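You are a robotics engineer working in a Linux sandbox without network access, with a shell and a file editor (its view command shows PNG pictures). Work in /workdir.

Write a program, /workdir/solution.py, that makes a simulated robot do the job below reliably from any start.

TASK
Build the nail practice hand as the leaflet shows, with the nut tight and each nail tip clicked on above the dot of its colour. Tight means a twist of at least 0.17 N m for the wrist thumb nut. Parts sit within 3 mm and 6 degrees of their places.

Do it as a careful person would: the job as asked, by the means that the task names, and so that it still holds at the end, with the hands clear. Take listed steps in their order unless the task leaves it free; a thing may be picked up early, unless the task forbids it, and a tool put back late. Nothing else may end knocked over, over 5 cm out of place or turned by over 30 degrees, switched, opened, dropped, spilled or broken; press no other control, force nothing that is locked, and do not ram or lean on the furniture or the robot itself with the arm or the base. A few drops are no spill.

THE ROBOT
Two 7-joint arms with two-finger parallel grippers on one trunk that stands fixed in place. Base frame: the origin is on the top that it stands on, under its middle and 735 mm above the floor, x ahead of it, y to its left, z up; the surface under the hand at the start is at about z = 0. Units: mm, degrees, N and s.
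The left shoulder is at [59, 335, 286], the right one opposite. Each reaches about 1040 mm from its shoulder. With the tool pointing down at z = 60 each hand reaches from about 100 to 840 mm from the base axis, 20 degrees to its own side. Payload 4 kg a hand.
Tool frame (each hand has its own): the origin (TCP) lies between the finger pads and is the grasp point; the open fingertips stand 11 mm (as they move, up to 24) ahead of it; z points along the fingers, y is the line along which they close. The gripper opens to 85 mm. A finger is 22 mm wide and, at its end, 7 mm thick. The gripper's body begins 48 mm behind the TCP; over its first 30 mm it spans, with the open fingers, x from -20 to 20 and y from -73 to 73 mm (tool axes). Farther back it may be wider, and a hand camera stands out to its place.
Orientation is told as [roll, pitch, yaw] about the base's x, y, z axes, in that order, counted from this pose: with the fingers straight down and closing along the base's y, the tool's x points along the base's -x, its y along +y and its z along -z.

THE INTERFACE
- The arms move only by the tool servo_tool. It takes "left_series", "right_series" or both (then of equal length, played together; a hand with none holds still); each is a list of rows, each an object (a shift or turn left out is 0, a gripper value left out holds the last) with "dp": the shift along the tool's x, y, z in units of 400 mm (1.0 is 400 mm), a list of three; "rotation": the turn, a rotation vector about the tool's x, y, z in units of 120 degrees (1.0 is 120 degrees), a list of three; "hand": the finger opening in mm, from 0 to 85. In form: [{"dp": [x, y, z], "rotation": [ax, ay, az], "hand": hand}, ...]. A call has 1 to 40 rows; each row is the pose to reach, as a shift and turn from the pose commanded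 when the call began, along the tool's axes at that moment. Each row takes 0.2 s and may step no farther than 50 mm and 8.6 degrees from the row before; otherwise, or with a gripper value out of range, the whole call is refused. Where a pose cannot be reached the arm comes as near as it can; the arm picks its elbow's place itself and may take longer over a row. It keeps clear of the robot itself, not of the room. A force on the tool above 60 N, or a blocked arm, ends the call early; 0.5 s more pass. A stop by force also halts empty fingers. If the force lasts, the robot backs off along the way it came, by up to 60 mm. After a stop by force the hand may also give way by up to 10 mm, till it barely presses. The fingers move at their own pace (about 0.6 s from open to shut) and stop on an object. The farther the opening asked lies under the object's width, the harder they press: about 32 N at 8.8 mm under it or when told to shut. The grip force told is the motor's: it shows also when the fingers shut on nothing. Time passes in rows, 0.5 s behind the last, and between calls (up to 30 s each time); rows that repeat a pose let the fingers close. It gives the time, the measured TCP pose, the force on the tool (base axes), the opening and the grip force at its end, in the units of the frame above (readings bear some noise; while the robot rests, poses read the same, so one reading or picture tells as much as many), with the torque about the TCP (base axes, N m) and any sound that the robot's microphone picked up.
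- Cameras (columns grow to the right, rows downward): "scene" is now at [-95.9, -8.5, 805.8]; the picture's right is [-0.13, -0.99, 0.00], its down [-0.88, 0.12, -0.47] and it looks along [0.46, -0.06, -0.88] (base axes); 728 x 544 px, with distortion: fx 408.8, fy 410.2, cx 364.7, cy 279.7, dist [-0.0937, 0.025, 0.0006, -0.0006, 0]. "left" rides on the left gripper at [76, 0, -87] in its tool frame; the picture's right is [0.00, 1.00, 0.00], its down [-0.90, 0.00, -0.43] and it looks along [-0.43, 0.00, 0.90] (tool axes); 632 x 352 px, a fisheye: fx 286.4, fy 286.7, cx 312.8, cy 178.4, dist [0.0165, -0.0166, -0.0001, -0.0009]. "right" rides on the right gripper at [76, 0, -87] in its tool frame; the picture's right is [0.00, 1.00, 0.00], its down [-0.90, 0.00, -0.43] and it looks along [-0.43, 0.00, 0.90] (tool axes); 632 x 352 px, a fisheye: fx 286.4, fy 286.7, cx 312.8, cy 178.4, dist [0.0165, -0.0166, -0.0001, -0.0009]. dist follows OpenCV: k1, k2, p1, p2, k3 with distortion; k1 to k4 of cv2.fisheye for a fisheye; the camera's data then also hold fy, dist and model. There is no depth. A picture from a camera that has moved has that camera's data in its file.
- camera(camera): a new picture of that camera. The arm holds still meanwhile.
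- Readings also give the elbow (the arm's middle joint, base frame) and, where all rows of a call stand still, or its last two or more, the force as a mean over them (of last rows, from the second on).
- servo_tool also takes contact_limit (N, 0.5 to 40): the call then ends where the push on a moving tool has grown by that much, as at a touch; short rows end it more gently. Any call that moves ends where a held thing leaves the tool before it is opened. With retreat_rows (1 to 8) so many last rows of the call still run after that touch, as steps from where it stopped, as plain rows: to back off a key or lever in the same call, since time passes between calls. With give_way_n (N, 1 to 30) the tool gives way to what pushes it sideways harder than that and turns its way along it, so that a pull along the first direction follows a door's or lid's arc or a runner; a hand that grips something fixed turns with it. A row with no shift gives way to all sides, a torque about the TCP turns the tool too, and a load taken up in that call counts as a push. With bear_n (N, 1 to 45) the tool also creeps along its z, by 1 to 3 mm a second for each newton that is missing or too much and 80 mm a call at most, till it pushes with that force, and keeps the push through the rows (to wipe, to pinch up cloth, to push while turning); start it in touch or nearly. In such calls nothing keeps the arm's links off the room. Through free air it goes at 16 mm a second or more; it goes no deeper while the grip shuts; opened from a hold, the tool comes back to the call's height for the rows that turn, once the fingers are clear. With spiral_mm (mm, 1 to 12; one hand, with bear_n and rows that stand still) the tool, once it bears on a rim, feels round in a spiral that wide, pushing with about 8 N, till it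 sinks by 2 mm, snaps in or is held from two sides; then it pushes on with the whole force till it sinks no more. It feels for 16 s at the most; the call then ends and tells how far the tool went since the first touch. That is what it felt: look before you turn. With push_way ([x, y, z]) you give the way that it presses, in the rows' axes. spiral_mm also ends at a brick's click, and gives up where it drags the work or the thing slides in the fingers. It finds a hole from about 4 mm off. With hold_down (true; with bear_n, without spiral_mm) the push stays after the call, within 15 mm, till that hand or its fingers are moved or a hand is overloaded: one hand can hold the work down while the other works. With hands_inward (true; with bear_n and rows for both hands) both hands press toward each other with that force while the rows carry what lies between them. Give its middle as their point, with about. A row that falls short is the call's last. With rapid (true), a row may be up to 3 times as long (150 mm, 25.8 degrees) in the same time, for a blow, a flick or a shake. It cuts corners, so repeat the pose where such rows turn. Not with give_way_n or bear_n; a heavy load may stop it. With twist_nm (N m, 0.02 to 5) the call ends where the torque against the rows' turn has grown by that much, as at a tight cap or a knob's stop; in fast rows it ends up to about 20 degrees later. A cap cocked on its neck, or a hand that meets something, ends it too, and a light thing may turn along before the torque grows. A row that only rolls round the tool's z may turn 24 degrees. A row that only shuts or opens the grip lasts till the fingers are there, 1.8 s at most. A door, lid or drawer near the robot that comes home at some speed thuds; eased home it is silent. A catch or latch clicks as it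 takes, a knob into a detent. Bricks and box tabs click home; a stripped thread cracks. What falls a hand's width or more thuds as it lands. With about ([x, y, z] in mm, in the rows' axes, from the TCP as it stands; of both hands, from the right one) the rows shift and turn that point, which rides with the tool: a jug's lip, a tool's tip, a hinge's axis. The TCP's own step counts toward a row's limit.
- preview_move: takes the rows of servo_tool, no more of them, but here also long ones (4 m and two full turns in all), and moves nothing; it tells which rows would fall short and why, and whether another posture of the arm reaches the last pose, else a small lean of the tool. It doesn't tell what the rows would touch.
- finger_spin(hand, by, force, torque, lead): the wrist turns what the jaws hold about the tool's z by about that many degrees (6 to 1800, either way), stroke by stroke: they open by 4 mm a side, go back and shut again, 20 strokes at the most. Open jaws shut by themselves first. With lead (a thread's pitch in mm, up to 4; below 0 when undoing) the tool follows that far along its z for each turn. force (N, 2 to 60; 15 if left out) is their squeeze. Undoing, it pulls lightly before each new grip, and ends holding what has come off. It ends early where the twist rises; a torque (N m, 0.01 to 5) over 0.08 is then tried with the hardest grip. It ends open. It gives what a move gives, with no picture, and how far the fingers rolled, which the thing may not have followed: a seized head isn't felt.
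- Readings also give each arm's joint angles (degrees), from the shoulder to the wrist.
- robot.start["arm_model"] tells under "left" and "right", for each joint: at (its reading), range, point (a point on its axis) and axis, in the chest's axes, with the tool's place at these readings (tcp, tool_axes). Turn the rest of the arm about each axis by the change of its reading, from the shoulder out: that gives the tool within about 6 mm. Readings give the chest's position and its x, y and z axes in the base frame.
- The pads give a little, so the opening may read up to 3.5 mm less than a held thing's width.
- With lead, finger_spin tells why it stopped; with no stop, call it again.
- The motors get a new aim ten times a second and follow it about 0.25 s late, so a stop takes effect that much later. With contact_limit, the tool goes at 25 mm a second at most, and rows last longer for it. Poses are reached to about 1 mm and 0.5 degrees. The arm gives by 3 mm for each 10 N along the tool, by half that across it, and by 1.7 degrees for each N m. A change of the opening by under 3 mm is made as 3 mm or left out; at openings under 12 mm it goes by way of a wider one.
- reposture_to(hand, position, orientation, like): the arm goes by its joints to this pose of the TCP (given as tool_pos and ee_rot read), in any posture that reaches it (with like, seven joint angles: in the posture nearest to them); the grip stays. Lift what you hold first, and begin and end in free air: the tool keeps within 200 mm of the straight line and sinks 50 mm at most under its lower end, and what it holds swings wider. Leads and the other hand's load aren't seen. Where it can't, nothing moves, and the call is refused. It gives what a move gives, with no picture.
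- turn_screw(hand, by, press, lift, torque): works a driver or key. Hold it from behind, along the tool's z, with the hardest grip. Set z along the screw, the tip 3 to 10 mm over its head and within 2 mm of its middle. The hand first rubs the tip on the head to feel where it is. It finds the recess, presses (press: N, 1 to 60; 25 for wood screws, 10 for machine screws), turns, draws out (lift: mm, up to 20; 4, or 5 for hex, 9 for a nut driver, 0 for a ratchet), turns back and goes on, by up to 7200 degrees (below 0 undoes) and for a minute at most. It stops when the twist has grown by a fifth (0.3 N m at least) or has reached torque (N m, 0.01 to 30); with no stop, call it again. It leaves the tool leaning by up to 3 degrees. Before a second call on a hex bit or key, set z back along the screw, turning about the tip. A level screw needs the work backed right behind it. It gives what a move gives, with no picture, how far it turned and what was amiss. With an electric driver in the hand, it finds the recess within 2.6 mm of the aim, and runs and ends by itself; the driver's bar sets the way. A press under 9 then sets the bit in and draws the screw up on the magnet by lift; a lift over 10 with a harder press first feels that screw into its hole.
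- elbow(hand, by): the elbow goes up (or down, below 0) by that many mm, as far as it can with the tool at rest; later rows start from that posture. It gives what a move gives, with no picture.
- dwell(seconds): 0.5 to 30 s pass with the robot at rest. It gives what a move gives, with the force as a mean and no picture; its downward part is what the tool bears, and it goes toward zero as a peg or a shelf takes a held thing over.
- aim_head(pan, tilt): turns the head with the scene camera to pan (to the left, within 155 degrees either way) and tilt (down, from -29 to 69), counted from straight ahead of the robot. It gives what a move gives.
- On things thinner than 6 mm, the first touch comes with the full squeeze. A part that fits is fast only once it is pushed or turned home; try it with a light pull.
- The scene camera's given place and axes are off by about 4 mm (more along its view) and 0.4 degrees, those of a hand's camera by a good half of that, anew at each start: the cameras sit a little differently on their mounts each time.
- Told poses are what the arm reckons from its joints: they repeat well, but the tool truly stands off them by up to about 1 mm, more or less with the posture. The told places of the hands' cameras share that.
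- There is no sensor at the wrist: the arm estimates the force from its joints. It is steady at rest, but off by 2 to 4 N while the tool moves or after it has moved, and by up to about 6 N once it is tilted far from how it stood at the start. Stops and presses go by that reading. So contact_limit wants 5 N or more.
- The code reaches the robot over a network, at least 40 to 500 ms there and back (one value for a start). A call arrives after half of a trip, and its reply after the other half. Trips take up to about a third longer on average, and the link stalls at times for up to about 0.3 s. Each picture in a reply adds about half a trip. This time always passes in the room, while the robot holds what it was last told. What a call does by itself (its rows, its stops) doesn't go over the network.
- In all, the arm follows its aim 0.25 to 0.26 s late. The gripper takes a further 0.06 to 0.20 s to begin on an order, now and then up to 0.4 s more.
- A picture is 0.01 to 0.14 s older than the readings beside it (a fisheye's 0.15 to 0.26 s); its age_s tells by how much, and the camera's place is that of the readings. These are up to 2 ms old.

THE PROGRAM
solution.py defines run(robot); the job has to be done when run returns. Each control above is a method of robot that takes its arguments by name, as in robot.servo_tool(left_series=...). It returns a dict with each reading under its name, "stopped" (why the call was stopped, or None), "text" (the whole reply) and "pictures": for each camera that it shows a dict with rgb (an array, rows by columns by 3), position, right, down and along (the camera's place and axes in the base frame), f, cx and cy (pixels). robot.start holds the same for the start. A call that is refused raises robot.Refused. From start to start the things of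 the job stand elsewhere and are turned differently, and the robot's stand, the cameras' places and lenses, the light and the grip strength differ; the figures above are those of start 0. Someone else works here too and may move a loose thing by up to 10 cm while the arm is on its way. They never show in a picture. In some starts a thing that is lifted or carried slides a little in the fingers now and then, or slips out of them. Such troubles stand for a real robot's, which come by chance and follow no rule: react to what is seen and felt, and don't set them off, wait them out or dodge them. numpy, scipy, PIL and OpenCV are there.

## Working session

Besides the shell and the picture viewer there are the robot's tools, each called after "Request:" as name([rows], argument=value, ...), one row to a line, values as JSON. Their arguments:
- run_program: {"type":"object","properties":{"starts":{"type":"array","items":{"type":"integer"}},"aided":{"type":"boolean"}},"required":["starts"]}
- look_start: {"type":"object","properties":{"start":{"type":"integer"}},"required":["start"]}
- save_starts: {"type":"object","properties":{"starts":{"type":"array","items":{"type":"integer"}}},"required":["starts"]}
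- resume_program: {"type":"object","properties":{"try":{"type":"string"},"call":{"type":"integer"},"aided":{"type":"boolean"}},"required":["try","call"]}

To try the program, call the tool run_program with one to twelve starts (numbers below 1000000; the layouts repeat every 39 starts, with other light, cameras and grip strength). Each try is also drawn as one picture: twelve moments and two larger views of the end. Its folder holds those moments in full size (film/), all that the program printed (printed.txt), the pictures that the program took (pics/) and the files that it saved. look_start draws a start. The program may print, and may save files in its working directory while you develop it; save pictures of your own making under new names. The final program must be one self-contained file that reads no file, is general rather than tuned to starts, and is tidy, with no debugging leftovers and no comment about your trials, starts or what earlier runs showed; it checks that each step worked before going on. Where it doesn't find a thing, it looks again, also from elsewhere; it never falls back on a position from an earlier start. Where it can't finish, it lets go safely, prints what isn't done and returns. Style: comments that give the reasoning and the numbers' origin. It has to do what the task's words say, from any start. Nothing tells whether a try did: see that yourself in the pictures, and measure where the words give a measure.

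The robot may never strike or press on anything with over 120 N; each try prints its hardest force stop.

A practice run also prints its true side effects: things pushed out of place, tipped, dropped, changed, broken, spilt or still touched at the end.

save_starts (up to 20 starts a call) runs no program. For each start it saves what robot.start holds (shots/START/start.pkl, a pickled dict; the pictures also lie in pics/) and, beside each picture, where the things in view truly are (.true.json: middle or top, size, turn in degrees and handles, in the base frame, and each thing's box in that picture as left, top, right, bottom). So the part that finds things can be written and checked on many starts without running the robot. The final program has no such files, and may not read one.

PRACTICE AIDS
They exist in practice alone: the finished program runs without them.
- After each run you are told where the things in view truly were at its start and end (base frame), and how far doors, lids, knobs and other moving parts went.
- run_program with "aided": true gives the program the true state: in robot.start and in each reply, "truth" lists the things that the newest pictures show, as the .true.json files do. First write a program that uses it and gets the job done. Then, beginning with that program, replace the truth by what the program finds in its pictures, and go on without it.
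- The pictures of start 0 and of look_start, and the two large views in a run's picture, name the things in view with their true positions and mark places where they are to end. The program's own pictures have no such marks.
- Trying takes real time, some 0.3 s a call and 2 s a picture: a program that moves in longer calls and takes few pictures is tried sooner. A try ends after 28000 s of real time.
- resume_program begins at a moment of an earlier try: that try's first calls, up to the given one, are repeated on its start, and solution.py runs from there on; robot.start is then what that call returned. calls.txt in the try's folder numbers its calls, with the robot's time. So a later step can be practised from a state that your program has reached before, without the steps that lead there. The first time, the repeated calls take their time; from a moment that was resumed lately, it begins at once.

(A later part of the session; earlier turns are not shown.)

```bash
cd /workdir; cat src/75_mount.py
```

```text
# --------------------------------------------------------------------------
# Putting the parts on
# --------------------------------------------------------------------------
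NUT_LEAD_IN = 6.5  # a nut that is only set on the stud stands this much over its seat
PINCH_PUSH, PINCH_SINK = 26.0, 2.0  # a tip clicks within 1 mm; with more it is sliding up between the pads
NUT_TWIST = 0.24  # N m: the 0.17 asked for, and room for the error of the wrist's estimate


def seats_for(tips):
    """All seats in the leaflet's order; `tips` are the kinds of tip from the thumb to the little finger."""
    holes, middle = np.c_[PIN_HOLES[::-1], (0, 0)], np.zeros((1, 3))
    palm = Seat("palm", PALM_ON_REST, None, holes, STUD_TOP - REST_TOP)
    fingers = [Seat(kind, PALM_ON_REST * flat(*peg, LEDGE, direction) * flat(*-ring_of(kind)), palm,
                    np.array([ring_of(kind), tenon_of(kind)]), PEG_TOP - LEDGE) for kind, peg, direction, _ in DIGITS]
    back = Seat("back", PALM_ON_REST.raised(BLOCK_TOP), None, holes, STUD_TOP - REST_TOP - BLOCK_TOP)
    nut = Seat("nut", back.pose * flat(*PIN_HOLES[1], BACK_TOP), back, middle, back.depth - BACK_TOP)
    nails = [Seat(tip, finger.pose * flat(0, tenon_of(finger.kind)[1] - SOCKET, NAIL_BED), finger, middle, 3.0)
             for tip, finger in zip(tips, fingers)]
    # The jaws need room beside a finger, so those that have the least between their neighbours go first.
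    return [palm, *(fingers[k] for k in (4, 1, 0, 3, 2)), back, nut, *nails]


def sight_seat(cell, arm, hover, seat):
    """(true pose of the seat, last picture). The hand ends at `hover`."""
    pictures = cell.two_views(arm, hover, (cell.rest * seat.pose).out(seat.focus))
    rest = cell.confirm_rest(pictures)
    target = rest * seat.pose
    if seat.base:  # on their pins and in their cradles the parts have about a millimetre of play
        base, anchor = rest * seat.base.pose, target.out(seat.focus[0])
        found = cell.measure(pictures, seat.base, base, level_spread(1.5, turn=2.0), reach=4)
        print("  base", seat.base.kind, base.step_to(found.pose), f"{found.match:.2f} {found.seen:.2f}", tru(seat.base.kind, base.p), show(found.pose))  # DEV
        if found.match < 0.35:
            raise Trouble(f"the {seat.base.kind} is not in its place")
        target = target.shifted(found.pose.out(base.into(anchor)) - anchor)
    if seat.kind == "nut":  # it has the least play of all
        stud = fit(pictures, SHAPES["stud"], target, level_spread(1.5, 0.05, 0.05), reach=2.5)
        print("  stud", target.step_to(stud.pose)[:2], f"{stud.match:.2f} {stud.seen:.2f}")  # DEV
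        target = stud.pose if stud.match > 0.5 else target
    return target, pictures[-1]


def aim_at(cell, arm, seat):
    """Hover over the seat, and find the tool pose that puts the held part there."""
    target = cell.rest * seat.pose
    target, picture = sight_seat(cell, arm, levelled(target, CARRY_HEIGHT) * arm.held.pose.inverse(), seat)
    if in_hand(arm, picture) < 0.3:
        raise Trouble(f"the {seat.kind} has shifted in the jaws")
    return target * arm.held.pose.inverse()


def offsets_round(radius):
    """Sideways offsets to try in turn when a part misses its peg."""
    return [np.zeros(3)] + [radius * ring * toward(angle + 45 * ring) for ring in (1, 2) for angle in (0, 180, 90, 270)]


def set_on(cell, arm, seat):
    """Lower the held part onto its pins, peg or stud, and let go."""
    proud = NUT_LEAD_IN + 1 if seat.kind == "nut" else 0.0
    for offset in [np.zeros(3)] + offsets_round(1.1):
        tool = aim_at(cell, arm, seat).shifted(offset)
        arm.line(tool.raised(seat.depth + 4), rest=1)
        free = arm.force  # DEV
        short = lower(arm, tool.raised(proud - 2.5)) - 2.5
        print("  down", round(short, 1), tool.step_to(arm.pose), arm.force - free, arm.reading("ft_torque"))  # DEV
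        if short < (1.8 if seat.kind == "nut" else 4.5):  # a part that misses its pin stays 8 mm or more too high
            let_go(arm, 7.0)
            return withdraw(arm)
        arm.line(arm.aim.raised(seat.depth + 6))
    raise Trouble(f"the {seat.kind} doesn't go on")


def set_on_back(cell, part, holds, seat):
    """Carry the back with both hands, and steer it down over the stud and the guide pin by sight."""
    clamp = Clamp(cell, part, holds)
    hover = carry_poses(part.pose, cell.rest * seat.pose)[-1] * holds[0].tool
    target = sight_seat(cell, holds[0].arm, hover, seat)[0]  # first, for the back will hide the pins

    def steer(height, offset):
        """Gives how much higher the back ends than it should."""
        clamp.move(levelled(target.shifted(offset), height) * clamp.sight()[0].inverse() * clamp.frame, step=3.0)
        return clamp.sight()[0].p[2] - height

    try:
        clamp.take()
        clamp.carry(target)
        cell.confirm_rest([clamp.sight()[1]])
        for offset in offsets_round(1.3)[:5]:
            steer(CARRY_HEIGHT - 4, offset)
            # The jaws end level with the back's underside, so it drops the last 4 mm onto the palm.
            if all(steer(height, offset) < 3.5 for height in (STUD_TOP - 7, GUIDE_TOP - 5)):
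                return clamp.open()
            clamp.move(clamp.frame.raised(CARRY_HEIGHT - clamp.frame.p[2]), step=6.0)
        raise Trouble("the back doesn't go onto its pins")
    except Outdated:
        raise
    except Trouble:
        for hold in holds:
            hold.arm.setbacks.append((target * hold.tool).R)
        if holds[0].arm.held:
            clamp.put_back()
        raise


def find_tenon(cell, arm, tool, along):
    """Touch the finger here and there till the held tip sinks over the tenon. Gives whether it has.

    Sunk it stands about 0.5 mm over `tool`, and on the tenon's top 1.7 mm more. Differences of height are felt
    much better than heights are seen, so the first touch misses on purpose.
    """
    snaps, heights = cell.snaps, []
    for offset in [5 * along, *offsets_round(1.2), 3.5 * along]:
        arm.line(tool.shifted(offset).raised(6), rest=2)
        free = arm.force  # DEV
        arm.line(tool.shifted(offset).raised(min(np.median(heights) - 3, 0) if heights else 0), step=2.0, rest=2, pressing=True)
        touched = arm.pose
        heights.append(touched.p[2] - tool.p[2])
        print("  touch", tool.shifted(offset).step_to(arm.pose), arm.force - free, cell.snaps - snaps)  # DEV
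        if cell.snaps > snaps or (heights[:-1] and heights[-1] < np.clip(max(heights) - 1.1, 1.1, 2.2)):
            return True
        arm.line(touched.raised(6 - heights[-1]), rest=1)
        if cell.snaps > snaps:  # it clicked at the last moment, and would take the whole hand along
            arm.line(touched, rest=1, pressing=True)
            return True
    return False


def set_on_tip(cell, arm, seat):
    """Find the tenon with the tip's socket, push the tip home and let go."""
    snaps, tool = cell.snaps, aim_at(cell, arm, seat)
    unloaded = arm.force
    if not find_tenon(cell, arm, tool, (cell.rest * seat.pose).R[:, 1]):
        arm.held.pose, cell.taken_from = arm.held.pose * HALF_TURN, cell.taken_from * HALF_TURN
        arm.held.either_way = False
        raise Trouble(f"the {seat.kind} finds no tenon, and may be the wrong way round")
    if cell.snaps == snaps:
        push(cell, arm, unloaded, PINCH_PUSH, PINCH_SINK)
    let_go(arm, 7.0)
    withdraw(arm)
    seat.fast = cell.snaps > snaps


def bears_tip(picture, kind, pose):
    """A bare finger's end has much the outline of a nail tip, so the colour has to tell."""
    top = tip_colour(picture, pose)
    if kind != "white tip":
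        return colour_gaps(top)[kind] < 1.25
    skin = np.median(picture.colours(picture.pixels(pose.out(circle(0, 22, 2, 2.5, 8)))[None])[0], 0)
    top, skin = ((colour - colour.mean()) / colour.max() for colour in (top, skin))
    return np.linalg.norm(top - skin) > 0.5 * np.linalg.norm(skin)


def sits(cell, seat, pictures):
    """The part's true pose if it is seen at its seat, else None."""
    pose = cell.confirm_rest(pictures) * seat.pose
    heights = (0, NUT_LEAD_IN) if seat.kind == "nut" else (0, 5) if seat.kind == "back" else (0,)
    found = best_of(cell.measure(pictures, seat, pose.raised(height), level_spread(2, 1.5, 3), reach=3) for height in heights)
    if seat.kind in TIPS:  # till it has clicked, it can turn by some 10 degrees on its tenon
        found = cell.measure(pictures, seat, found.pose, level_spread(1.5, 1.0, 10), reach=2.5)
    print("  sits", seat.kind, pose.step_to(found.pose), f"{found.match:.2f} {found.seen:.2f}", tru(seat.kind, found.pose.p), "wanted", show(pose), seat.kind in TIPS and bears_tip(pictures[-1], seat.kind, found.pose))  # DEV
    too_high = found.pose.p[2] - pose.p[2] > max(heights) + 3.2  # seated parts are seen up to 2.3 mm high
    if found.match < 0.42 or too_high or differ(found.pose, pose, *((6, 20) if seat.kind in TIPS else (3, 6))):
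        return None
    return found.pose if seat.kind not in TIPS or bears_tip(pictures[-1], seat.kind, found.pose) else None


def approach_seated(cell, seat, holds, opening):
    """Hover over a part that is on its seat, with the easiest of the holds. Gives (that hold, the part's true pose)."""
    pose = cell.rest * seat.pose
    holds = usable(cell, seat, pose, holds, margin=0.3)
    if not holds:
        raise Trouble(f"no arm gets at the {seat.kind} on the hand")
    hold = holds[0]
    pose = sits(cell, seat, cell.two_views(hold.arm, (pose * hold.tool).raised(HOVER), pose.out(seat.focus), opening))
    if pose is None:
        raise Trouble(f"the {seat.kind} is not on its seat")
    return hold, levelled(pose)


def tighten(cell, seat):
    """Spin the nut down its 6 turns of thread, 1 mm each, till the twist is reached."""
    hold, pose = approach_seated(cell, seat, [hold for hold in pinches(cell, "nut") if hold.mounts], 35.0)
    arm, tool = hold.arm, pose * hold.tool
    if lower(arm, tool) > 1.5:
        raise Trouble("the jaws don't get down beside the nut")
    for _ in range(6):
        reply = arm.command("finger_spin", by=1800, force=20, torque=NUT_TWIST, lead=1.0)
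        print("  spin", arm.pose.p, arm.force, tool.p)  # DEV
        if reply["stopped"]:
            break
    arm.set_jaws(max(arm.opening, 32))
    withdraw(arm)
    pose = sits(cell, seat, [cell.photo(arm)])
    if "torque asked for" not in (reply["stopped"] or "") or pose is None or pose.p[2] > seat.pose.p[2] + 3:
        raise Trouble(f"the nut is not tight: {reply['stopped']}")


def set_on_anew(cell, seat):
    """Take a tip off its finger again, and set it on once more."""
    hold, pose = approach_seated(cell, seat, [hold for hold in pinches(cell, seat.kind) if hold.mounts], 23.0)
    if lower(hold.arm, pose * hold.tool) > 1.5:
        raise Trouble(f"the jaws don't get down beside the {seat.kind}")
    cell.built.remove(seat)
    cell.loose.append(Part(seat.kind, pose, either_way=False))
    grasp(cell, cell.loose[-1], hold)
    set_on_tip(cell, hold.arm, seat)
    cell.built.append(seat)


def press_home(cell, seat):
    """Press a tip that has not clicked in the jaws; a push fit takes 45 N at the most."""
    for tries_left in (2, 1, 0):
        hold, pose = approach_seated(cell, seat, presses(cell, seat.kind), 0.0)
        if not (tries_left and differ(pose, cell.rest * seat.pose, 2.5, 3.5)):
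            break
        set_on_anew(cell, seat)  # for it would click on as askew as it sits
        if seat.fast:
            return
    snaps = cell.snaps
    arm, tool = hold.arm, pose * hold.tool
    lower(arm, tool.raised(4))
    push(cell, arm, arm.force, 46.0)
    arm.line(tool.raised(HOVER), step=10.0, rest=1)
    if cell.snaps == snaps:
        raise Trouble(f"the {seat.kind} doesn't click on")
```

```bash
cd /workdir; cat src/00_head.py src/10_geometry.py src/40_arm.py
```

```text
"""Build the nail practice hand."""
import contextlib
import copy
import functools
import itertools
import re
from collections import Counter
from dataclasses import dataclass, field, replace

import cv2
import numpy as np
from scipy import ndimage
from scipy.optimize import least_squares
from scipy.spatial import ConvexHull
from scipy.spatial.distance import cdist
from scipy.spatial.transform import Rotation


class Trouble(Exception):
    """A step did not work; the caller may look again and retry."""


class Lost(Trouble):
    """The rest is not to be found any more, so no move near the table is safe."""


class Outdated(Trouble):
    """A close look has shown that the plan no longer fits; nothing was touched."""


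# --------------------------------------------------------------------------
# Geometry (mm and degrees throughout)
# --------------------------------------------------------------------------
UP = np.array([0.0, 0.0, 1.0])
FINGERS_DOWN = np.diag([-1.0, 1.0, -1.0])  # tool axes at orientation [0, 0, 0]


def wrap(angle):
    return (angle + 180.0) % 360.0 - 180.0


def toward(angle):
    """Level unit vector."""
    return np.array([np.cos(np.radians(angle)), np.sin(np.radians(angle)), 0.0])


def bearing(v):
    return np.degrees(np.arctan2(v[1], v[0]))


def turn_z(angle):
    c, s = toward(angle)[:2]
    return np.array([[c, -s, 0.0], [s, c, 0.0], [0.0, 0.0, 1.0]])


def turn_y(angle):
    c, s = toward(angle)[:2]
    return np.array([[c, 0.0, s], [0.0, 1.0, 0.0], [-s, 0.0, c]])


class Pose:
    """A rigid frame: origin p and axes R (as columns)."""

    def __init__(self, p, R):
        self.p, self.R = np.array(p, float), np.array(R, float)

    def __mul__(self, other):
        return Pose(self.p + self.R @ other.p, self.R @ other.R)

    def inverse(self):
        return Pose(-self.R.T @ self.p, self.R.T)

    def out(self, points):
        """Points of this frame, told in the outer frame."""
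        return np.asarray(points, float) @ self.R.T + self.p

    def into(self, points):
        return (np.asarray(points, float) - self.p) @ self.R

    def shifted(self, shift):
        return Pose(self.p + shift, self.R)

    def raised(self, height):
        return self.shifted(height * UP)

    def nudged(self, step):
        """Shifted by step[:3] and turned by step[3:] about its own origin, in outer axes."""
        return Pose(self.p + step[:3], Rotation.from_rotvec(step[3:], degrees=True).as_matrix() @ self.R)

    def step_to(self, other):
        return np.r_[other.p - self.p, Rotation.from_matrix(other.R @ self.R.T).as_rotvec(degrees=True)]

    @property
    def yaw(self):
        """Turn about the vertical, read off the y axis: that one stays level in a tool that leans."""
        return wrap(bearing(self.R[:, 1]) - 90.0)

    @property
    def tilt(self):
        return np.degrees(np.arccos(np.clip(self.R[2, 2], -1, 1)))


def between(start, goal, step, turn=7.0, most=1000):
    """Poses on the straight way to the goal, at most `step` mm and `turn` degrees apart."""
    way = start.step_to(goal)
    count = int(np.clip(np.ceil(max(np.linalg.norm(way[:3]) / step, np.linalg.norm(way[3:]) / turn)), 1, most))
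    return [start.nudged(way * (k + 1) / count) for k in range(count)]


def flat(x, y, z, yaw=0.0):
    """Pose of a thing that lies level."""
    return Pose((x, y, z), turn_z(yaw))


HALF_TURN = flat(0, 0, 0, 180)


def levelled(pose, z=None):
    return flat(*pose.p[:2], pose.p[2] if z is None else z, pose.yaw)


def differ(first, second, shift, turn):
    """Whether two poses differ by more than so many millimetres or degrees, seen from above."""
    return np.linalg.norm((first.p - second.p)[:2]) > shift or abs(wrap(first.yaw - second.yaw)) > turn


def tool_pose(p, heading, lean=0.0):
    """The tool with its camera on the side `heading`, pointing `lean` degrees out to that side.

    The line along which the jaws close always stays level.
    """
    return Pose(p, turn_z(heading + 180.0) @ turn_y(lean) @ FINGERS_DOWN)


def heading_and_lean(tool):
    return wrap(tool.yaw + 180.0), np.degrees(np.arctan2(tool.R[2, 0], -tool.R[2, 2]))


def box_distance(points, low, high):
    """Signed distance from an axis-parallel box, below zero inside."""
    d = np.maximum(np.asarray(low) - points, points - np.asarray(high))
    return np.linalg.norm(np.maximum(d, 0), axis=-1) + np.minimum(d.max(axis=-1), 0)


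def outside(pose, size, points):
    """How far points lie outside a slab, seen from above."""
    return box_distance(pose.into(points)[..., :2], -np.array(size) / 2, np.array(size) / 2)


def post_distance(points, centre, radius, height):
    """Signed distance from an upright cylinder that stands on the table."""
    d = np.stack([np.linalg.norm(points[..., :2] - centre, axis=-1) - radius, points[..., 2] - height], -1)
    return np.linalg.norm(np.maximum(d, 0), axis=-1) + np.minimum(d.max(axis=-1), 0)
# --------------------------------------------------------------------------
# The arms: reach, clearance and moves
# --------------------------------------------------------------------------
SIDES = {"left": 1, "right": -1}
SHOULDER = np.array([60.0, 330.0, 285.7])  # the left one; these lengths are those of arm_model
UPPER_ARM, FOREARM, WRIST_TO_TCP = 420.8, 314.3, 309.5
JOINT_RANGE = np.array([175, 126, 175, 145, 175, 117, 175])
# Shoulder to wrist: the elbow's stops allow 243 to 735 mm; the rest is room for corrections.
NEAREST, FARTHEST = 256.0, 724.0
SWIVELS = np.arange(-45.0, 61.0, 7.5)  # of the elbow round the shoulder-wrist line, outward from on top
CAMERA_ON_TOOL = np.array([76.0, 0.0, -87.0])
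JAW_WIDTH, JAW_THICK, WIDE_OPEN = 22.0, 7.0, 85.0
SIDE_LIMIT = 790.0  # no part of an arm goes farther sideways: a wall may stand at the table's end
FURNITURE_TOP = 330.0  # a counter beside the table, with what stands on it
PARK_HEIGHT = 430.0
SWEEP_STEP = np.array([36.0, 4.0, 36.0, 7.0, 7.0, 7.0])  # about one row's worth of each number of `to_sweep`


def fingertip_reach(opening):
    """How far the fingertips stand ahead of the TCP (measured by touching the table)."""
    return np.interp(opening, [0, 15, 25, 40, 60, 74, 85], [24.0, 24.0, 23.6, 22.3, 18.5, 14.6, 10.6])


@functools.cache
def jaw_points(opening):
    """Points all over the lower parts of both jaws."""
    tip = fingertip_reach(opening)
    return np.array([(x, side * (opening / 2 + depth * (JAW_THICK + 0.15 * up + 0.8 * max(up - 39, 0))), tip - up)
                     for x in np.linspace(-JAW_WIDTH / 2, JAW_WIDTH / 2, 7) for side in (1, -1)
                     for depth in (0, 0.5, 1) for up in (0, 4, 9, 15, 22, 30, 39, 48, 57)])


def gripper_balls(opening):
    """Balls (x, y, z, radius) that cover the two jaws behind their pads, the gripper, its cameras and the wrist."""
    y = opening / 2 + 10
    return np.array([(0, y, -15, 17), (0, -y, -15, 17), (0, 50, -58, 25), (0, -50, -58, 25),
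                     (0, 46, -90, 24), (0, -46, -90, 24), (0, 0, -100, 42), (-38, 0, -140, 26),
                     (82, 0, -105, 27), (65, 25, -155, 35), (65, -25, -155, 35),
                     (0, 0, -170, 50), (0, 0, -235, 50), (0, 0, -300, 52)], float)


def shoulder_of(side):
    return SHOULDER * (1, SIDES[side], 1)


def wrist_of(tool):
    return tool.p - WRIST_TO_TCP * tool.R[:, 2]


def spin_of(side, tool):
    """How far the hand's camera is turned from pointing away from the shoulder; mostly the last joint's doing."""
    return wrap(tool.yaw + 180 - bearing(wrist_of(tool) - shoulder_of(side)))


def balls_gap(first, second):
    return (cdist(first[:, :3], second[:, :3]) - first[:, 3:] - second[:, 3]).min()


def best_posture(side, tool):
    """(discomfort, joint angles, elbow) of the easiest posture for a tool pose, or None.

    The links' small sideways offsets are left out, which is good to a degree or two.
    """
    sign, shoulder, wrist = SIDES[side], shoulder_of(side), wrist_of(tool)
    span = np.linalg.norm(wrist - shoulder)
    if not NEAREST <= span <= FARTHEST:
        return None
    axis = (wrist - shoulder) / span
    along = (UPPER_ARM ** 2 - FOREARM ** 2 + span ** 2) / (2 * span)
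    # An upper arm that passes the vertical leaves the shoulder's joints half a turn round.
    outward = np.degrees(np.arccos(axis[2]) - np.arccos(along / UPPER_ARM))
    if outward < 4:
        return None
    top = UP - axis[2] * axis
    top /= np.linalg.norm(top) + 1e-9
    swivel = np.radians(SWIVELS)[:, None]
    elbows = shoulder + along * axis + np.sqrt(UPPER_ARM ** 2 - along ** 2) * (
        np.cos(swivel) * top + np.sin(swivel) * sign * np.cross(top, axis))
    # Each pair of joints points the next link; the later links are then told in that link's axes.
    links = np.stack([elbows - shoulder, wrist - elbows, np.tile(tool.R[:, 2], (len(elbows), 1)),
                      np.tile(-tool.R[:, 0], (len(elbows), 1))])
    joints = []
    for k in range(3):
        x, y, z = links[..., 0], links[..., 1], links[..., 2]
        swing, bend = np.arctan2(y[k], x[k]), np.arctan2(np.hypot(x[k], y[k]), z[k])
        if k == 2:  # a nearly straight wrist bends the other way rather than swing half round
            other_way = (np.abs(swing) > np.pi / 2) & (bend < np.radians(45))
            swing, bend = np.where(other_way, swing - np.sign(swing) * np.pi, swing), np.where(other_way, -bend, bend)
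        x, y = np.cos(swing) * x + np.sin(swing) * y, np.cos(swing) * y - np.sin(swing) * x
        links = np.stack([np.cos(bend) * x - np.sin(bend) * z, y, np.cos(bend) * z + np.sin(bend) * x], -1)
        joints += [swing * (sign if k else -sign), bend]
    joints.append(sign * np.arctan2(links[3, :, 1], links[3, :, 0]))
    joints = np.degrees(joints).T
    room = JOINT_RANGE - np.abs(joints)
    cost = (np.abs(SWIVELS - 12) / 15 + np.maximum(25 - room[:, [0, 2, 4, 6]], 0).sum(1) / 5
            + np.maximum(10 - room[:, 5], 0) / 2 + np.maximum(15 - np.abs(joints[:, 5]), 0) / 8)
    cost[room[:, [0, 1, 2, 4, 5, 6]].min(1) < 4] = np.inf
    cost[np.abs(sign * joints[:, 6] + spin_of(side, tool)) > 180] = np.inf  # wound up by more than half a turn
    k = np.argmin(cost)
    if np.isinf(cost[k]):
        return None
    strain = (max(span - 690, 0) + max(290 - span, 0)) / 10 + max(14 - outward, 0) / 4 + max(15 - joints[k, 5], 0) / 3
    return cost[k] + strain, joints[k], elbows[k]


def to_sweep(side, tool, joints):
    """A pose as the wrist's radius, bearing and height round the shoulder, and the hand's roll, pitch and spin.

    Straight lines in these numbers keep the wrist within reach, and the last joint off its stops:
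    it can't turn right round, so it tells which whole turn the spin is counted in.
    """
    wrist = wrist_of(tool) - shoulder_of(side)
    roll, pitch, yaw = Rotation.from_matrix(tool.R @ FINGERS_DOWN).as_euler("xyz", degrees=True)
    spin = -SIDES[side] * joints[6]
    spin += wrap(yaw + 180 - bearing(wrist) - spin)
    return np.array([np.hypot(*wrist[:2]), bearing(wrist), wrist[2], roll, pitch, spin])


def from_sweep(side, place):
    radius, direction, height, roll, pitch, spin = place
    axes = Rotation.from_euler("xyz", (roll, pitch, direction + spin - 180), degrees=True).as_matrix() @ FINGERS_DOWN
    return Pose(shoulder_of(side) + radius * toward(direction) + height * UP + WRIST_TO_TCP * axes[:, 2], axes)


def connect(first, last, is_free):
    """Places from the first to the last with free legs between them, or None.

    Where the straight way is blocked, paths grow at random from both ends till two of them meet.
    """
    chance, paths = np.random.default_rng(0), ([[first]], [[last]])
    head, tail = [first], [last]
    for k in range(1500):
        if is_free(head[-1], tail[0]):
            places = head + tail
            for place in places[1:-1]:  # cut the corners that can be cut
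                at = next(i for i, each in enumerate(places) if each is place)
                if is_free(places[at - 1], places[at + 1]):
                    del places[at]
            return places
        own, others = paths[k % 2], paths[1 - k % 2]
        path = own[chance.integers(len(own))]
        place = path[-1] + SWEEP_STEP * (chance.normal(0, (2, 2, 2, 0.3, 1.5, 4)) + (0, 0, 1, 0, 0, 0))
        if is_free(path[-1], place) if own is paths[0] else is_free(place, path[-1]):
            own.append(path + [place])
            nearest = min(others, key=lambda other: np.linalg.norm((other[-1] - place) / SWEEP_STEP))
            head, tail = (own[-1], nearest[::-1]) if own is paths[0] else (nearest, own[-1][::-1])
    return None


class Arm:
    """One arm.

    Rows count from the commanded pose, which is never told, and each move ends some 0.25 mm off it
    at random. So `aim` keeps a reckoning of it that leans on the readings only bit by bit.
    """

    def __init__(self, cell, side):
        self.cell, self.robot, self.side = cell, cell.robot, side
        self.aim = self.pose
        self.mount = np.zeros(6)  # the hand camera's true place and turn against the told ones
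        self.glare = 0.0  # how much of its recent pictures was overexposed; from a third on, parts get hard to tell
        self.held, self.grip = None, 0.0
        self.setbacks = []  # tool axes with which something has gone wrong, so that a retry prefers others
        # High and out to its own side, it is clear of the other arm and of the head's view.
        place = shoulder_of(side) + 450 * toward(30 * SIDES[side])
        self.parking = tool_pose((*place[:2], PARK_HEIGHT), -60 * SIDES[side])
        self.parked_bulk = self.bulk(self.parking, best_posture(side, self.parking)[2], WIDE_OPEN)

    def reading(self, name):
        return np.array(self.cell.readings[f"{self.side}_{name}"], float)

    @property
    def pose(self):
        turn = Rotation.from_euler("xyz", self.reading("ee_rot"), degrees=True).as_matrix()
        return Pose(self.reading("tool_pos"), turn @ FINGERS_DOWN)

    @property
    def force(self):
        return self.reading("contact_force")

    @property
    def opening(self):
        return float(self.reading("opening"))

    def bulk(self, tool, elbow, opening):
        """Balls (x, y, z, radius) that cover the hand and then the arm's two long links."""
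        hand, wrist, shoulder = gripper_balls(opening), wrist_of(tool), shoulder_of(self.side)
        links = [wrist + (elbow - wrist) * k / 4 for k in (1, 2, 3, 4)]
        links += [elbow + (shoulder - elbow) * k / 5 for k in (1, 2, 3)]
        return np.c_[np.vstack([tool.out(hand[:, :3]), links]), np.r_[hand[:, 3], [60.0] * 3, [72.0] * 4]]

    def discomfort(self, tool, opening=WIDE_OPEN, margin=8.0, beside=None):
        """How awkward a pose is; infinite where it is out of reach, or too near a thing or the other arm.

        That arm is taken to be parked, unless `beside` gives its bulk.
        """
        posture = best_posture(self.side, tool)
        if posture is None:
            return np.inf
        balls, shoulder = self.bulk(tool, posture[2], opening), shoulder_of(self.side)
        hand, body = balls[:-7], balls[2:]
        gap = min((self.cell.distance_to_room(balls[:, :3], self.side) - balls[:, 3]).min(),
                  (self.cell.distance_to_work(body[:, :3]) - body[:, 3]).min(),
                  (post_distance(hand[:, :3], shoulder[:2], 52.0, shoulder[2] + 50) - hand[:, 3]).min(),
                  balls_gap(balls, self.cell.other_than(self).parked_bulk if beside is None else beside))
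        if gap < margin:
            return np.inf
        setbacks = sum(np.abs(tool.R - axes).max() < 0.1 for axes in self.setbacks)
        return posture[0] + max(30 - gap, 0) / 10 + 6 * setbacks + 25 * max(self.glare - 0.33, 0)

    def rows(self, poses, opening=None):
        steps = [self.aim.inverse() * pose for pose in poses]
        return [{"dp": list(step.p / 400.0), **({} if opening is None else {"hand": float(opening)}),
                 "rotation": list(Rotation.from_matrix(step.R).as_rotvec(degrees=True) / 120.0)} for step in steps]

    def follow(self, poses, opening=None, pressing=False, **options):
        """Go through the poses, one row each. Gives the reason for a stop, or None."""
        stopped = self.cell.call("servo_tool", **{f"{self.side}_series": self.rows(poses, opening)}, **options)["stopped"]
        off = poses[-1].step_to(self.pose)
        if stopped:
            self.aim = self.pose
        elif pressing:  # the arm gives way, so the reading says nothing of the aim
            self.aim = poses[-1]
        else:
            fell_short = np.linalg.norm(off[:3]) > 2.5 or np.linalg.norm(off[3:]) > 1.5
            self.aim = poses[-1].nudged(off if fell_short else 0.35 * off)
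        if self.held and (self.opening < self.grip - 3 or "left the tool" in (stopped or "")):
            kind, self.held = self.held.kind, None
            self.cell.last_seen[kind] = self.pose.p
            self.cell.astray.add(kind)
            raise Trouble(f"the {kind} has slipped out of the jaws")
        return stopped

    def line(self, goal, step=40.0, rest=0, **options):
        """A straight move in rows of at most `step` mm and 7 degrees, then `rest` rows of standing still."""
        return self.follow(between(self.aim, goal, step, most=40 - rest) + [goal] * rest, **options)

    def command(self, name, **arguments):
        """Any other control that moves this arm."""
        reply = self.cell.call(name, hand=self.side, **arguments)
        self.aim = self.pose
        return reply

    def set_jaws(self, opening):
        if abs(self.opening - opening) > 1.5:
            self.follow([self.aim] * 3, opening=opening, pressing=True)

    def front(self, tool, *openings):
        """Points of the jaws and of what they hold."""
        points = [jaw_points(opening) for opening in openings]
        points += [self.held.pose.out(points_of(self.held.kind))] if self.held else []
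        return tool.out(np.vstack(points))

    def lowest(self, tool, *openings):
        return self.front(tool, *openings)[:, 2].min()

    def route(self, goal, opening):
        """Rows that lead to the goal clear of everything; None if there are none."""
        start, posture, other = self.aim, best_posture(self.side, goal), self.cell.other_than(self)
        if posture is None:
            return None
        beside = None if other.is_parked else other.bulk(other.pose, other.reading("elbow"), other.opening)

        def leg(first, last):
            if abs(last[5]) > max(abs(first[5]), 185):
                return None
            poses = []
            for place in np.linspace(first, last, int(np.linalg.norm((last - first) / SWEEP_STEP)) + 2):
                pose = from_sweep(self.side, place)
                pose = pose.raised(max(self.cell.passing_height(pose.p) - self.lowest(pose, opening, self.opening), 0))
                # The ends may be tight, but in between there is room for the arm's cutting of corners.
                margin = min(3 + 0.15 * min(np.linalg.norm(pose.p - end.p) for end in (start, goal)), 20)
                if poses and (self.cell.distance_to_leaflet(self.front(pose, opening)).min() < 1.6 * margin
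                              or np.isinf(self.discomfort(pose, opening, margin, beside))):
                    return None
                poses.append(pose)
            return poses

        places = connect(to_sweep(self.side, start, self.reading("joint angles")), to_sweep(self.side, goal, posture[1]), leg)
        if places is None:
            return None
        corners = [start, *itertools.chain(*(leg(a, b) for a, b in zip(places, places[1:]))), goal]
        return [row for a, b in zip(corners, corners[1:]) for row in between(a, b, 42.0, 8.0)]

    def travel(self, goal, opening=None):
        """Go anywhere. Gives whether the arm got there."""
        rows = self.route(goal, self.opening if opening is None else opening)
        if rows is None: print("NO ROUTE", self.side, self.pose.p, heading_and_lean(self.pose), goal.p, heading_and_lean(goal))  # DEV
        if rows is None:
            return False
        while rows:  # in pieces, so that neither the hand nor the elbow strays far from the route
            count = next((max(k, 4) for k, row in enumerate(rows[:16]) if self.is_stretched(row)), 16)
            piece, rows = rows[:count], rows[count:]
            stopped = self.follow(piece, opening=opening)
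            if stopped:
                raise Trouble(f"the {self.side} arm was stopped on its way: {stopped}")
            if np.linalg.norm(self.pose.p - piece[-1].p) > 15:
                print("STRAYED", self.side, self.pose.p, piece[-1].p, self.reading("joint angles"))  # DEV
                return False
            self.raise_elbow()
        self.line(goal, rest=1)
        off = self.pose.step_to(goal)
        return np.linalg.norm(off[:3]) < 5 and np.linalg.norm(off[3:]) < 3

    def is_stretched(self, tool):
        """Reaching so far, the elbow lies low over the leaflet, and it swings most as the hand turns."""
        wrist = wrist_of(tool)
        return np.linalg.norm(wrist - shoulder_of(self.side)) > 620 and wrist[2] < 520

    @property
    def is_twisted(self):
        """A wrist that passes near the straight may end bent the other way, and then its joints soon run out."""
        return self.reading("joint angles")[5] < -45

    def raise_elbow(self):
        """The elbow drifts round the shoulder-wrist line as the hand turns; bring it back on top."""
        shoulder = shoulder_of(self.side)
        axis = wrist_of(self.pose) - shoulder
        axis /= np.linalg.norm(axis)
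        out = self.reading("elbow") - shoulder
        out -= (out @ axis) * axis
        highest = np.linalg.norm(out) * np.hypot(axis[0], axis[1])
        swivel, sag = (30, 10) if self.is_stretched(self.pose) else (50, 40)
        if out[2] < np.cos(np.radians(swivel)) * highest and highest - out[2] > sag:
            print("elbow", self.side, self.reading("joint angles"))  # DEV
            self.command("elbow", by=0.97 * highest - out[2])
            print("  ->", self.reading("joint angles"))  # DEV

    @property
    def is_parked(self):
        return np.linalg.norm(self.pose.p - self.parking.p) < 20

    def rise(self):
        self.line(self.pose.raised(max(PARK_HEIGHT - self.pose.p[2], 0)))

    def park(self):
        """Stand aside, with the joints unwound."""
        if not self.is_parked and not any(self.travel(self.parking) for _ in range(2)):
            last = self.reading("joint angles")[6]
            if abs(last) > 160:  # at its stop the last joint would end any move
                self.line(self.pose.raised(40) * flat(0, 0, 0, -45 * SIDES[self.side] * np.sign(last)))
            self.rise()
        joints = best_posture(self.side, self.parking)[1]
        angles = Rotation.from_matrix(self.parking.R @ FINGERS_DOWN).as_euler("xyz", degrees=True)
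        for _ in range(3):  # the robot's own search for a way doesn't always succeed
            unwound = self.is_parked and np.abs(self.reading("joint angles") - joints).max() < 120
            # A move by the joints isn't checked against the room and may dip by 50 mm, so only up high.
            if unwound or self.pose.p[2] < FURNITURE_TOP + 50:
                break
            print("REPOSTURE", self.side, self.pose.p, self.reading("joint angles"))  # DEV
            with contextlib.suppress(Trouble):
                self.command("reposture_to", position=list(self.parking.p), orientation=list(angles), like=list(joints))
        if not self.is_parked:
            raise Trouble(f"the {self.side} arm finds no way out")
```

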